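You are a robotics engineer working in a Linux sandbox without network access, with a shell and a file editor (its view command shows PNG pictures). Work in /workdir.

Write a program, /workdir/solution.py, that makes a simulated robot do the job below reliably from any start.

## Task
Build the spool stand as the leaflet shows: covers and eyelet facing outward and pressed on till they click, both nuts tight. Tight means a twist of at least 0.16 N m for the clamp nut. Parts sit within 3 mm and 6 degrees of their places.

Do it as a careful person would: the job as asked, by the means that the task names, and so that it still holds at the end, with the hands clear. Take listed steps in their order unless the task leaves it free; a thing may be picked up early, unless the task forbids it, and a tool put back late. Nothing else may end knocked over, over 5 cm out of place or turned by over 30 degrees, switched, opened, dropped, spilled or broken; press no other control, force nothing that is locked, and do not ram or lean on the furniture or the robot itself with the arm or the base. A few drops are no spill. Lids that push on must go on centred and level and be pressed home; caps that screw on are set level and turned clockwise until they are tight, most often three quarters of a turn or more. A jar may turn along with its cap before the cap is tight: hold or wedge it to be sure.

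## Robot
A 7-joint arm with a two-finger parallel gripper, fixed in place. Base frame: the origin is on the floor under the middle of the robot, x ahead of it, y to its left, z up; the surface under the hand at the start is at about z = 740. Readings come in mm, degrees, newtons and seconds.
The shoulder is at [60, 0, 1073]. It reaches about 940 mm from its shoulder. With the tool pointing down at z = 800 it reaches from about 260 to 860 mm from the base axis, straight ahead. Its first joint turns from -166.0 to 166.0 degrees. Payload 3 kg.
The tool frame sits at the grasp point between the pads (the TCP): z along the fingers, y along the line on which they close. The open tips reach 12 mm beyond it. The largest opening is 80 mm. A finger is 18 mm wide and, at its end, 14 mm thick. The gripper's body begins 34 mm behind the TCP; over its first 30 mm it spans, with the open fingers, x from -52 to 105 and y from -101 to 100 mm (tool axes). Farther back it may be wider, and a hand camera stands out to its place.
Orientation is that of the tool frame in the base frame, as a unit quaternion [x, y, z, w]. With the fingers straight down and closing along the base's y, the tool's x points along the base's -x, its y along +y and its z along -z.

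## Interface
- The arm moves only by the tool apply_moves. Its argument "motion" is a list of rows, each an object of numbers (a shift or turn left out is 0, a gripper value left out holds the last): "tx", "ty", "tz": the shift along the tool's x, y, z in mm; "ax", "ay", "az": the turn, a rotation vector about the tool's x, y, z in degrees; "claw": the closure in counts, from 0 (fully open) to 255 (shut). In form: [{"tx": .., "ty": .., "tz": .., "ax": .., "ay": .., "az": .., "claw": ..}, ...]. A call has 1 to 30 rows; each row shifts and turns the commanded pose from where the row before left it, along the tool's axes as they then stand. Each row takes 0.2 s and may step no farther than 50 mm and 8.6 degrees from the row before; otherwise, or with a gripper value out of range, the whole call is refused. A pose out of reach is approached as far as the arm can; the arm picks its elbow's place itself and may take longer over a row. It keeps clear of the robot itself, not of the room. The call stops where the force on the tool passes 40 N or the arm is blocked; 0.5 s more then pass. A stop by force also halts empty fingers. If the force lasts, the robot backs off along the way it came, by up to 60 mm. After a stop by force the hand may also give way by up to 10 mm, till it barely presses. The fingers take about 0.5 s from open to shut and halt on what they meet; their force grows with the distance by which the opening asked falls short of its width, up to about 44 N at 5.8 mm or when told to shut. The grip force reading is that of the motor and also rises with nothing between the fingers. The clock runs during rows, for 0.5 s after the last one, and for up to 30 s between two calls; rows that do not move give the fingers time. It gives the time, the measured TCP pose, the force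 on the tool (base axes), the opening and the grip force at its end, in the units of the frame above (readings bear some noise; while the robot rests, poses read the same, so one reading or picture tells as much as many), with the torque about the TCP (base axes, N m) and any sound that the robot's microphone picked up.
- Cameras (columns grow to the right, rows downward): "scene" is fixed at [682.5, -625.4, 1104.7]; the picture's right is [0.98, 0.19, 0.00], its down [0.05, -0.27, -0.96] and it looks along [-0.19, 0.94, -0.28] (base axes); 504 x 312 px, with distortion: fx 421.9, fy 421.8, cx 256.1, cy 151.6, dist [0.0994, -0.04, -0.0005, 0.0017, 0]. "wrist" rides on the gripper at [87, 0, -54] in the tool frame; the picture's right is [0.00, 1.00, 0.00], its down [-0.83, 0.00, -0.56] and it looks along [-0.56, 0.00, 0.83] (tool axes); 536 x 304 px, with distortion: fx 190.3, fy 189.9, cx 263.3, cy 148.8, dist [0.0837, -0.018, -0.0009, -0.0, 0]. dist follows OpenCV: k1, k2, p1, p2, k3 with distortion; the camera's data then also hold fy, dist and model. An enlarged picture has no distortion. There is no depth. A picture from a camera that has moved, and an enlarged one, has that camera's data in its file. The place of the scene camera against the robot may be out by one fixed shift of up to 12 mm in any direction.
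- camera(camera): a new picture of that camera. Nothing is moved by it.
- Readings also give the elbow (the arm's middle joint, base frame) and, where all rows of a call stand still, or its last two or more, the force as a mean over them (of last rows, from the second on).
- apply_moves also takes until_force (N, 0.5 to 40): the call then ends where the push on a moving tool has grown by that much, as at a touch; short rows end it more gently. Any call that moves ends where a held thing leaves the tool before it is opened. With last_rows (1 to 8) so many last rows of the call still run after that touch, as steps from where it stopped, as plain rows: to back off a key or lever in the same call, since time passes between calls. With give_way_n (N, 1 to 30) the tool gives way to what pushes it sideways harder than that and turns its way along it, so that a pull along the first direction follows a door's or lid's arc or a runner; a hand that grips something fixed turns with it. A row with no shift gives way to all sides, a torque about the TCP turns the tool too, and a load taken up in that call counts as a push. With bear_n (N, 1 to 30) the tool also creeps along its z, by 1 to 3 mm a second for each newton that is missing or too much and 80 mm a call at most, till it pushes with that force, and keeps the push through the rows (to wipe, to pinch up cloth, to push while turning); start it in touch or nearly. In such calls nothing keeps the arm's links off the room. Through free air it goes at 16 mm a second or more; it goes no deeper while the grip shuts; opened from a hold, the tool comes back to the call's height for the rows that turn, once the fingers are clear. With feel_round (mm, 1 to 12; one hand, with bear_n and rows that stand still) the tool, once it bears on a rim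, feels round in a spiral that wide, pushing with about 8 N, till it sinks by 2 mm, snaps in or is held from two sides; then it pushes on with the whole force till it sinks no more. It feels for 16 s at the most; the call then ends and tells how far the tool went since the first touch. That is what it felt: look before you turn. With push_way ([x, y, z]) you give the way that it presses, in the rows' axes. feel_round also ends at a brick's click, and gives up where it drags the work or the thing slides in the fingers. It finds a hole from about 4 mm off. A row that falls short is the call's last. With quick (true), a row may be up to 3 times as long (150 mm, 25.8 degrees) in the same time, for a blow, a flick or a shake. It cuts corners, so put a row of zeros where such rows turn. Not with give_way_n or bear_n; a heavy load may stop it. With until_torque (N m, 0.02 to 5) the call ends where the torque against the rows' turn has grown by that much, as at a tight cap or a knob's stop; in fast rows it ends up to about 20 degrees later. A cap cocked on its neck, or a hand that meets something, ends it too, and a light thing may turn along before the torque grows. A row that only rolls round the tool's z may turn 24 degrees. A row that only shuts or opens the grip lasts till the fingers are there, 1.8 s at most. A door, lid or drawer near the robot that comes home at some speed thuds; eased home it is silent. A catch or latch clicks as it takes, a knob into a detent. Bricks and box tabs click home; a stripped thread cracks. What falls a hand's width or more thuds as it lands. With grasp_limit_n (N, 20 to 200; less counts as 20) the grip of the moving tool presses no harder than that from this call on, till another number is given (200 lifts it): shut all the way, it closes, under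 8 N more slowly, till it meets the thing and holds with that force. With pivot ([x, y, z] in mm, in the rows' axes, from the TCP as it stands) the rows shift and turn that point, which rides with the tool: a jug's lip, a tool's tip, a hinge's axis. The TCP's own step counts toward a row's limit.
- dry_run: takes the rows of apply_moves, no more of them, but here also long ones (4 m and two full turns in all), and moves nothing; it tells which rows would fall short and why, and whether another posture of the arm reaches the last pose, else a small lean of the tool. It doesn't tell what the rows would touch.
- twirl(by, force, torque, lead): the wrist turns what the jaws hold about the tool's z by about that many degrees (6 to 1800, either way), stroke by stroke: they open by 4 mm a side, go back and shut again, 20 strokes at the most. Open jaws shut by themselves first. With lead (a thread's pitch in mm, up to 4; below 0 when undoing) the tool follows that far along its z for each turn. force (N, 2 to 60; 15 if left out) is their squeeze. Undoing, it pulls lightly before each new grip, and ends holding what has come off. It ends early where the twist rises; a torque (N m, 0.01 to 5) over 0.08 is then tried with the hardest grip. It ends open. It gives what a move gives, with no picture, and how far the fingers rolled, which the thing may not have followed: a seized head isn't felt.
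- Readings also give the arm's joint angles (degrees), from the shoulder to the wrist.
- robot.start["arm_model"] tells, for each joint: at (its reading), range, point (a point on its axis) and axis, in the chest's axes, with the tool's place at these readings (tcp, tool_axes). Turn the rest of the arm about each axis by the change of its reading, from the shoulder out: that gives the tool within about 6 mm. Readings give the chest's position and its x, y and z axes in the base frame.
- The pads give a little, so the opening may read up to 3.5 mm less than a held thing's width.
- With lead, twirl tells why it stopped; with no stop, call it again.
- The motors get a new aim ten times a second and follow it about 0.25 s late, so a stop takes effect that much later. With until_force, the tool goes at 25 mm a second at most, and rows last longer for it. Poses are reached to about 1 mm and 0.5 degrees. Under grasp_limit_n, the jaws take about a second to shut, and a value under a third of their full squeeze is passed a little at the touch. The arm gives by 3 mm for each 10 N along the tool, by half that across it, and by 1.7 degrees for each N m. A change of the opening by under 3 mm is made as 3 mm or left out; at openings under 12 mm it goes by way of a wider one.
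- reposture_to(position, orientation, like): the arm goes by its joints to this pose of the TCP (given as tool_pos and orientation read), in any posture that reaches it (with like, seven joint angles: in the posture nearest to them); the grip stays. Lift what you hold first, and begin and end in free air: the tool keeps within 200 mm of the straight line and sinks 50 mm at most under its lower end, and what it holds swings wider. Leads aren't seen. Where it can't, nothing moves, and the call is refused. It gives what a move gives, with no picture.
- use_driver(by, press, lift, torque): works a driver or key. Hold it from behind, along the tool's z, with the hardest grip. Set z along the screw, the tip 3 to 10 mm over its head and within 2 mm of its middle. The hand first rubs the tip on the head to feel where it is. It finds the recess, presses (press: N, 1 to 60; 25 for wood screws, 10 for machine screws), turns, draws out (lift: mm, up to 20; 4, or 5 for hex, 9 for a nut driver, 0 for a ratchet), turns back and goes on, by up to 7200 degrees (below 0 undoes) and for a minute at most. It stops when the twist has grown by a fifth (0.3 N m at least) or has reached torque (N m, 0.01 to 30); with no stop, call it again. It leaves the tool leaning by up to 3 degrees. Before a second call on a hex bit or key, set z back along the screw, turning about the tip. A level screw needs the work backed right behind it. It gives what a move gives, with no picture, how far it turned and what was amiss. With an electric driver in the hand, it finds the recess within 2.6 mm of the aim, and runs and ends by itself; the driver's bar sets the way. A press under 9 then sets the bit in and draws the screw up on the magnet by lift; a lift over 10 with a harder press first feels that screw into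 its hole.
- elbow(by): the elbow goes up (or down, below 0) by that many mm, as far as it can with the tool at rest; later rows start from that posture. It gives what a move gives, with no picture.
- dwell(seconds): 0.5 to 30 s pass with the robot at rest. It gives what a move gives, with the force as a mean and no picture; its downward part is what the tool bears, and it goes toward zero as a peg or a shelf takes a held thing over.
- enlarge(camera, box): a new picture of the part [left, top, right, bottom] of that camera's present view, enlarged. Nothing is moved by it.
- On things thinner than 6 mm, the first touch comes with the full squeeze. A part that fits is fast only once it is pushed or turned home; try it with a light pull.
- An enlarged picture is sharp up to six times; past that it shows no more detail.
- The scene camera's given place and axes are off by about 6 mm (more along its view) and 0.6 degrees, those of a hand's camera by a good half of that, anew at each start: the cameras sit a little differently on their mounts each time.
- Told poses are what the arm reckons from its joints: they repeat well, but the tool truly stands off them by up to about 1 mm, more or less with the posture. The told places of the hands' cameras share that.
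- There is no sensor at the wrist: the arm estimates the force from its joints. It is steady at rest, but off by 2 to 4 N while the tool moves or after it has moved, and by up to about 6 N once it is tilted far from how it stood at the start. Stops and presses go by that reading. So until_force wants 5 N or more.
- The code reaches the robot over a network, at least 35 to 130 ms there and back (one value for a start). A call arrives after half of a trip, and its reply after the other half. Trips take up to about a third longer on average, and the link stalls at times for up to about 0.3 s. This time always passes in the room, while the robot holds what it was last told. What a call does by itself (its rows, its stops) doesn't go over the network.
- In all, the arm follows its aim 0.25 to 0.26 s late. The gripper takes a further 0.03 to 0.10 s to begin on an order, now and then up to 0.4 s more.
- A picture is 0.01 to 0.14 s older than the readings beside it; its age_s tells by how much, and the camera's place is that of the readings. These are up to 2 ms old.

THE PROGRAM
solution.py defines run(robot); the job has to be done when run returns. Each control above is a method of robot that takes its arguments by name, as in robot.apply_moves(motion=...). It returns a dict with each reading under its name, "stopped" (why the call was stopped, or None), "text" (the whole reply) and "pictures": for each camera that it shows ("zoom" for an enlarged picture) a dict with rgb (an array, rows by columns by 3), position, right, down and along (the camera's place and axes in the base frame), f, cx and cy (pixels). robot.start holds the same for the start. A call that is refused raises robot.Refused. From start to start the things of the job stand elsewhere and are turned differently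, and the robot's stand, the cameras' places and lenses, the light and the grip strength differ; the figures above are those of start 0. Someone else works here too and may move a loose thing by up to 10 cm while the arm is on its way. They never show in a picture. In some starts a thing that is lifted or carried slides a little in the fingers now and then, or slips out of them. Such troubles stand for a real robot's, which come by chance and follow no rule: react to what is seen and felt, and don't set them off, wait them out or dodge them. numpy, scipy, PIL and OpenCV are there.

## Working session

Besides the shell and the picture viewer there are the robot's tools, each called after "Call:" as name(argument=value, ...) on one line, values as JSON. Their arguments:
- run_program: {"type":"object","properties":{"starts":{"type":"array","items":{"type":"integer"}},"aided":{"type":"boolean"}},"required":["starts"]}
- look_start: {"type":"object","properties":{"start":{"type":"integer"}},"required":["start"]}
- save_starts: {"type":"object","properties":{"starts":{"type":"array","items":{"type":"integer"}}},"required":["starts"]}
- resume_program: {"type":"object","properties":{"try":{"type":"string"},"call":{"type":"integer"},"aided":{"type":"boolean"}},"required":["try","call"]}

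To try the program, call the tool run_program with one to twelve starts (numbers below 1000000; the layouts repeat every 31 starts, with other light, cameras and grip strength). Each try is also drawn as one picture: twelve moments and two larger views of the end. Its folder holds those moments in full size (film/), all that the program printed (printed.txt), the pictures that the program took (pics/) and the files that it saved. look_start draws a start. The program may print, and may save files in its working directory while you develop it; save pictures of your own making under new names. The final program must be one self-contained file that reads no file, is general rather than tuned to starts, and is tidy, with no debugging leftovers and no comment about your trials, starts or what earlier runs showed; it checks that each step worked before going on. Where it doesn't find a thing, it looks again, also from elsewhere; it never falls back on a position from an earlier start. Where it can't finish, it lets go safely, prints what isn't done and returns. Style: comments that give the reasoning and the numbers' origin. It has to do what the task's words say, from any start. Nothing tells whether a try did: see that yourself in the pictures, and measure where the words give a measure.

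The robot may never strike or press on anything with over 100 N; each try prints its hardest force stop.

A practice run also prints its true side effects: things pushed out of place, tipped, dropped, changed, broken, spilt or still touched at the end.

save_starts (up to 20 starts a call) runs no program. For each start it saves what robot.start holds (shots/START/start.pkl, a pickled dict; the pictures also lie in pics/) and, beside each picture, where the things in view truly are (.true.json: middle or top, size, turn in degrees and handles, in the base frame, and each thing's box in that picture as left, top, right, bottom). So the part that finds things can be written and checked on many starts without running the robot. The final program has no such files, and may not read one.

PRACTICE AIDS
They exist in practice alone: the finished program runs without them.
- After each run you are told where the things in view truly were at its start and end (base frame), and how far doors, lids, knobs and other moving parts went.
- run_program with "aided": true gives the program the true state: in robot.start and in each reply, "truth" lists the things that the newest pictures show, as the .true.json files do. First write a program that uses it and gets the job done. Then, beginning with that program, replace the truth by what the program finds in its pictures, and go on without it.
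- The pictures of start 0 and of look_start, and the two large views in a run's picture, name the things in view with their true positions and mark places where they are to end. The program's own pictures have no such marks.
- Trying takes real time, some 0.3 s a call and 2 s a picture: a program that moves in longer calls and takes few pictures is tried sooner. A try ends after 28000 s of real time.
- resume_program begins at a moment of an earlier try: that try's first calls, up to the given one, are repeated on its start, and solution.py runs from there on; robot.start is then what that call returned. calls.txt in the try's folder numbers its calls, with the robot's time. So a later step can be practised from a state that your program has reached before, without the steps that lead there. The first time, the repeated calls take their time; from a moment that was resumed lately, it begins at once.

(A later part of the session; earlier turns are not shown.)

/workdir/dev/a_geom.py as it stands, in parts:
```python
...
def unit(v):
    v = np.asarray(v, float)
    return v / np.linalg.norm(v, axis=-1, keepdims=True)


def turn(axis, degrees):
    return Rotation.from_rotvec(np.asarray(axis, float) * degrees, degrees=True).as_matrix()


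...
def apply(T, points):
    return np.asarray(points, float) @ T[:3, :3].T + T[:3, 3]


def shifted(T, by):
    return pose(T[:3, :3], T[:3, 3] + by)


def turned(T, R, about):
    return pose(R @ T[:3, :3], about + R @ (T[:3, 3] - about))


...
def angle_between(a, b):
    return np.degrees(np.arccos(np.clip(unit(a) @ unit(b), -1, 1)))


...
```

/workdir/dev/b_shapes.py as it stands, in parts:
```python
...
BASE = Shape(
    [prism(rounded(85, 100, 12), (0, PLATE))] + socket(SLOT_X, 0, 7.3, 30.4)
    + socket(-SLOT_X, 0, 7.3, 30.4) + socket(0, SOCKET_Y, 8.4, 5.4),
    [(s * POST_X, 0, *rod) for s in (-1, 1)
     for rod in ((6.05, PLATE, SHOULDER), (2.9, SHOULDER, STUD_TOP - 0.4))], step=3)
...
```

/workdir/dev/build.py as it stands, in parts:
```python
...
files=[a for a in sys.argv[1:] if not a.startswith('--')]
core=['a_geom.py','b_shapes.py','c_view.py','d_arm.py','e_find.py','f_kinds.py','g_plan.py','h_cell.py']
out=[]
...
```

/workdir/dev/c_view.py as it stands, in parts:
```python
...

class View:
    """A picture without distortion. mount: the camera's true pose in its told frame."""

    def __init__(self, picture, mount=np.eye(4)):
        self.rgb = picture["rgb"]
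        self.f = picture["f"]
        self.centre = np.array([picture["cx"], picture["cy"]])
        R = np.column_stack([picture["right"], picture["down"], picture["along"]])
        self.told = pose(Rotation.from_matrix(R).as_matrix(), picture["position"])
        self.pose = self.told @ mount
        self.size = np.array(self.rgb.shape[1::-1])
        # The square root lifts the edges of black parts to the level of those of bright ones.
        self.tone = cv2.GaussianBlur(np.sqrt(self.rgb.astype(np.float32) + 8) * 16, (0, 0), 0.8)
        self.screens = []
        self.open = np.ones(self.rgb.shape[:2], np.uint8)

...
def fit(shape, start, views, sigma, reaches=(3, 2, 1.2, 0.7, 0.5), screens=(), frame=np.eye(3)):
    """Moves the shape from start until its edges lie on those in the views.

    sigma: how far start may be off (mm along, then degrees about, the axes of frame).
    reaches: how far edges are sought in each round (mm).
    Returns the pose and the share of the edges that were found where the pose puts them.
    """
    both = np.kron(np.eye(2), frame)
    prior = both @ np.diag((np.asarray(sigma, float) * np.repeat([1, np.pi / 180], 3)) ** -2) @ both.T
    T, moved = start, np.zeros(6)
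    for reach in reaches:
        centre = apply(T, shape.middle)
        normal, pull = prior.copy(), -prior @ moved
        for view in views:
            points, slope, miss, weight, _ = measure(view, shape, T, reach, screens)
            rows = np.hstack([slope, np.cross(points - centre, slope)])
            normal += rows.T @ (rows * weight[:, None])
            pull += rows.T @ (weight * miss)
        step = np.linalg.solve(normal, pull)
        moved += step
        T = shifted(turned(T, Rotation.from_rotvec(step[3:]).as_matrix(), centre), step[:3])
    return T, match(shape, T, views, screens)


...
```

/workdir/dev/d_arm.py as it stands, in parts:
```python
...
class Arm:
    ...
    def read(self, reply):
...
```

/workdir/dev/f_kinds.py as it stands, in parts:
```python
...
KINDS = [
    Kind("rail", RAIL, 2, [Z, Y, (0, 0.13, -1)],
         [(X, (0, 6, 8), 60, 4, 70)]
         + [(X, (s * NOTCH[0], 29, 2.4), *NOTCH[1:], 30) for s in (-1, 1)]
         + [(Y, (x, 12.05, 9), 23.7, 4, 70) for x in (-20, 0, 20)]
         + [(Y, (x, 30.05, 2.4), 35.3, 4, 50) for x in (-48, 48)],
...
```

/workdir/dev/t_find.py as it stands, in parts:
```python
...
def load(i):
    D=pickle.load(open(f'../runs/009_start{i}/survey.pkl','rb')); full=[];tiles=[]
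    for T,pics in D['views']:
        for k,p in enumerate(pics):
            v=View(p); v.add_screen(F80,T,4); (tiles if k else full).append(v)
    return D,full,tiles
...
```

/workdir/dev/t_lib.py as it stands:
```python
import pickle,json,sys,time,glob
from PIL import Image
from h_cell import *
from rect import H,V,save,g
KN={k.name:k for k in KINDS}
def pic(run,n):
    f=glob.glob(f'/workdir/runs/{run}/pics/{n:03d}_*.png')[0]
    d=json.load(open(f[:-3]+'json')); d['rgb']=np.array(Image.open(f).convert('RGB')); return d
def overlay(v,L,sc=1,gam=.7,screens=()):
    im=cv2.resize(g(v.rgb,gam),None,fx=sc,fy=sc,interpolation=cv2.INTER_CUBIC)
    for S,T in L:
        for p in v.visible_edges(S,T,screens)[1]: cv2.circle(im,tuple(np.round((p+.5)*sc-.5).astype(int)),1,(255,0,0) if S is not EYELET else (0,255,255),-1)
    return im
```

View /workdir/pics/a.png

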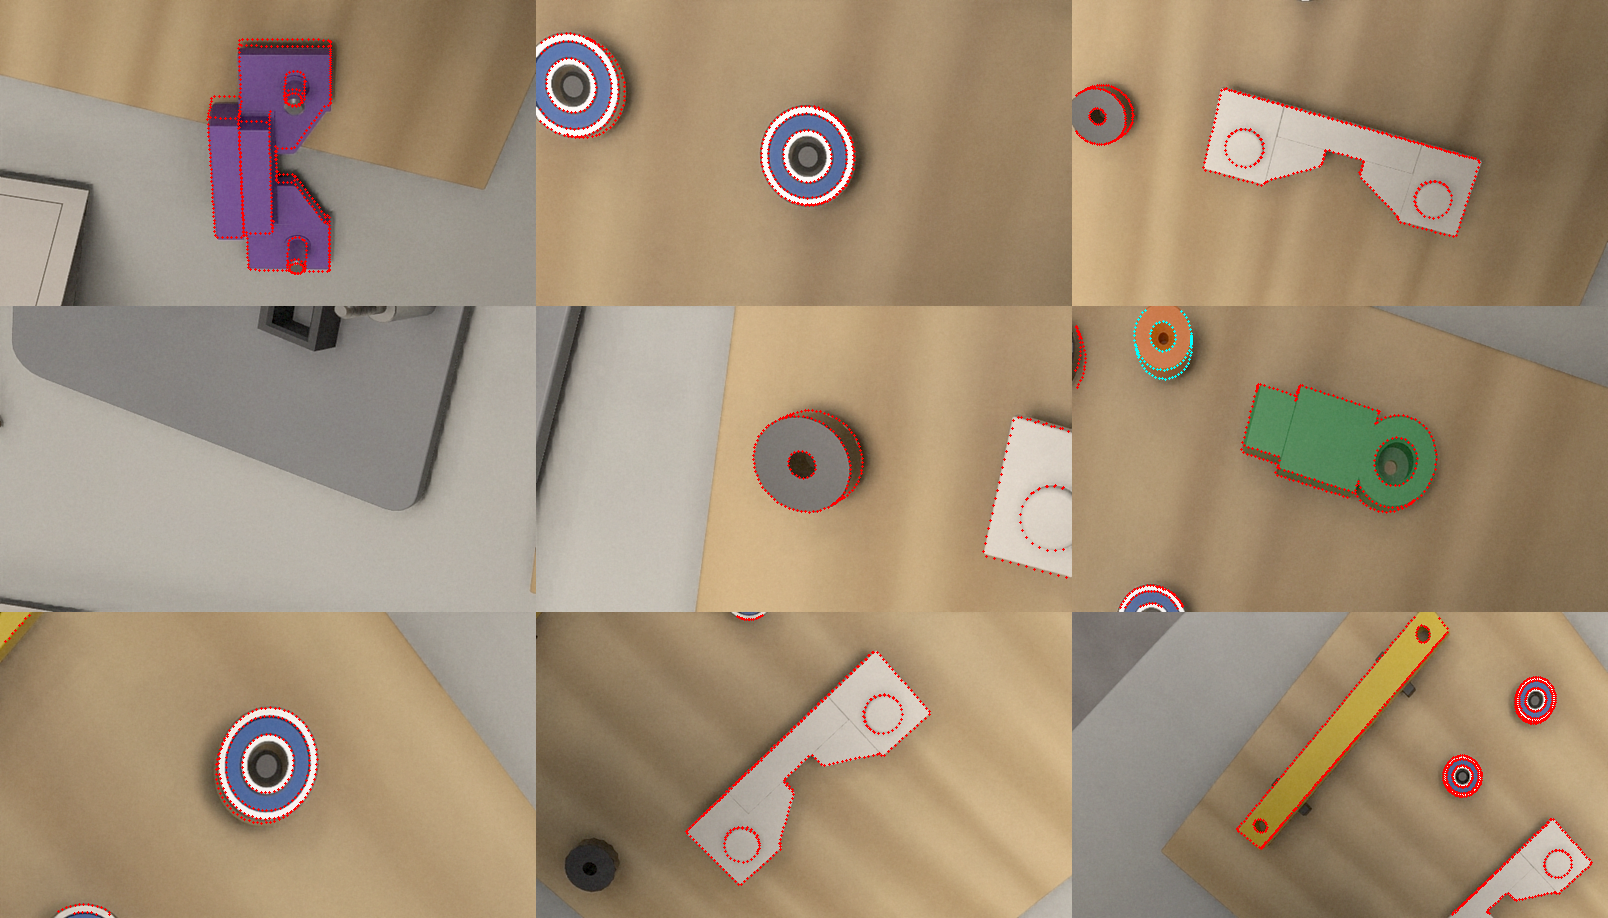

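```bash
cd /workdir/dev; python3 - <<'E'
s=open('c_view.py').read()
s=s.replace('''        # The square root lifts the edges of black parts to the level of those of bright ones.
        self.tone = cv2.GaussianBlur(np.sqrt(self.rgb.astype(np.float32) + 8) * 16, (0, 0), 0.8)
''','''        # The logarithm lifts the edges of black parts to the level of those of bright ones.
        # A shadow then changes all colours alike, so changes of tint are made to count more.
        tone = cv2.GaussianBlur(np.log(self.rgb.astype(np.float32) + 25) * 90, (0, 0), 0.8)
        grey = tone.mean(2, keepdims=True)
        self.tone = grey + CH * (tone - grey)
''')
s=s.replace("class View:","CH = 2.5  # build:dev\nclass View:")
s=s.replace('''            rows = np.hstack([slope, np.cross(points - centre, slope)])
            normal += rows.T @ (rows * weight[:, None])
            pull += rows.T @ (weight * miss)
''','''            # In any picture all edges may seem 0.12 mm too far out or in, which isn't depth.
            swell = (slope * (points - centre)).sum(1, keepdims=True) / shape.radius
            rows = np.hstack([slope, np.cross(points - centre, slope), miss[:, None], swell])
            sums = rows.T @ (rows * weight[:, None])
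            sums -= np.outer(sums[7], sums[7]) / (sums[7, 7] + 0.12 ** -2)
            normal += sums[:6, :6]
            pull += sums[:6, 6]
''')
open('c_view.py','w').write(s)
E
cat > t_bench.py <<'E'
from t_lib import *
import c_view
D=pickle.load(open('../runs/007_start10/meas.pkl','rb')); mount,T0=pickle.load(open('fit0.pkl','rb'))
SH=dict(base=BASE,**{k.name:k.shape for k in KINDS})
for ch in (1,2.5,4):
  c_view.CH=ch; rng=np.random.default_rng(0); print('CH',ch)
  for n in ('rail','cover','guide','eyelet','nut','bar','bearing'):
    S=SH[n]; vs=[View(p,mount) for p in D[n]]
    T,q=fit(S,T0[n],vs,(1,1,1,.01,.01,1),(1.5,1,.7,.5)); c=apply(T,S.middle); E=[];Q=[]
    for v in vs:
        for k in range(6):
            T1=shifted(turned(T,turn(rng.normal(size=3),1.5),c),rng.normal(size=3)*1.3)
            T2,q2=fit(S,T1,[v],(2,2,2,1.5,1.5,2),(4,3,2,1.2,.7,.5)); d=apply(T2,S.middle)-c; ray=unit(c-v.eye)
            E.append([np.linalg.norm(np.cross(d,ray)),d@ray,angle_between(T2[:3,2],T[:3,2])]); Q.append(q2)
    E=np.array(E); print(f' {n:8s} z {T[2,3]:.2f} q {q:.2f} across {np.median(E[:,0]):.2f} {E[:,0].max():.2f} along {E[:,1].mean():.2f} {E[:,1].std():.2f} tilt {np.median(E[:,2]):.2f} {E[:,2].max():.2f} minq {min(Q):.2f}')
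E
python3 t_bench.py
```

```text
CH 1
 rail     z 747.92 q 0.74 across 0.21 0.41 along -0.03 0.17 tilt 0.85 2.07 minq 0.66
 cover    z 755.72 q 0.85 across 0.19 0.55 along -0.02 0.35 tilt 0.54 4.51 minq 0.34
 guide    z 747.61 q 0.93 across 0.11 2.80 along 0.57 0.96 tilt 0.67 5.42 minq 0.43
 eyelet   z 747.69 q 0.88 across 0.22 2.73 along 0.60 1.12 tilt 1.41 3.33 minq 0.50
 nut      z 747.81 q 0.88 across 0.22 0.53 along 0.76 0.77 tilt 0.96 3.35 minq 0.87
 bar      z 753.52 q 0.93 across 0.35 6.34 along 0.11 0.56 tilt 1.33 7.56 minq 0.63
 bearing  z 751.50 q 0.84 across 0.30 2.45 along 0.32 1.48 tilt 1.77 3.85 minq 0.37
CH 2.5
 rail     z 747.94 q 0.74 across 0.19 0.37 along -0.06 0.19 tilt 0.85 1.93 minq 0.66
 cover    z 755.73 q 0.85 across 0.19 0.55 along -0.06 0.37 tilt 0.55 4.35 minq 0.34
 guide    z 747.65 q 0.92 across 0.15 2.66 along 0.30 0.80 tilt 0.65 5.43 minq 0.40
 eyelet   z 747.71 q 0.88 across 0.19 2.67 along 0.28 0.93 tilt 1.52 3.13 minq 0.55
 nut      z 747.82 q 0.87 across 0.21 0.46 along 0.90 0.75 tilt 0.88 3.17 minq 0.85
 bar      z 753.57 q 0.94 across 0.14 3.79 along -0.04 0.60 tilt 0.73 3.72 minq 0.37
 bearing  z 751.45 q 0.88 across 0.24 2.02 along 0.29 1.41 tilt 1.50 5.07 minq 0.41
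CH 4
 rail     z 747.95 q 0.75 across 0.19 0.33 along -0.05 0.21 tilt 0.77 1.75 minq 0.64
 cover    z 755.73 q 0.85 across 0.19 0.64 along -0.11 0.39 tilt 0.52 4.37 minq 0.36
 guide    z 747.65 q 0.93 across 0.15 2.57 along 0.35 0.85 tilt 0.69 5.24 minq 0.49
 eyelet   z 747.72 q 0.89 across 0.19 2.69 along 0.25 0.90 tilt 1.47 3.11 minq 0.50
 nut      z 747.83 q 0.84 across 0.21 0.42 along 1.17 0.72 tilt 0.85 3.36 minq 0.81
 bar      z 753.66 q 0.81 across 0.17 4.88 along 0.18 1.01 tilt 0.94 3.95 minq 0.33
 bearing  z 751.43 q 0.88 across 0.23 2.12 along 0.32 1.38 tilt 1.39 4.90 minq 0.46
```

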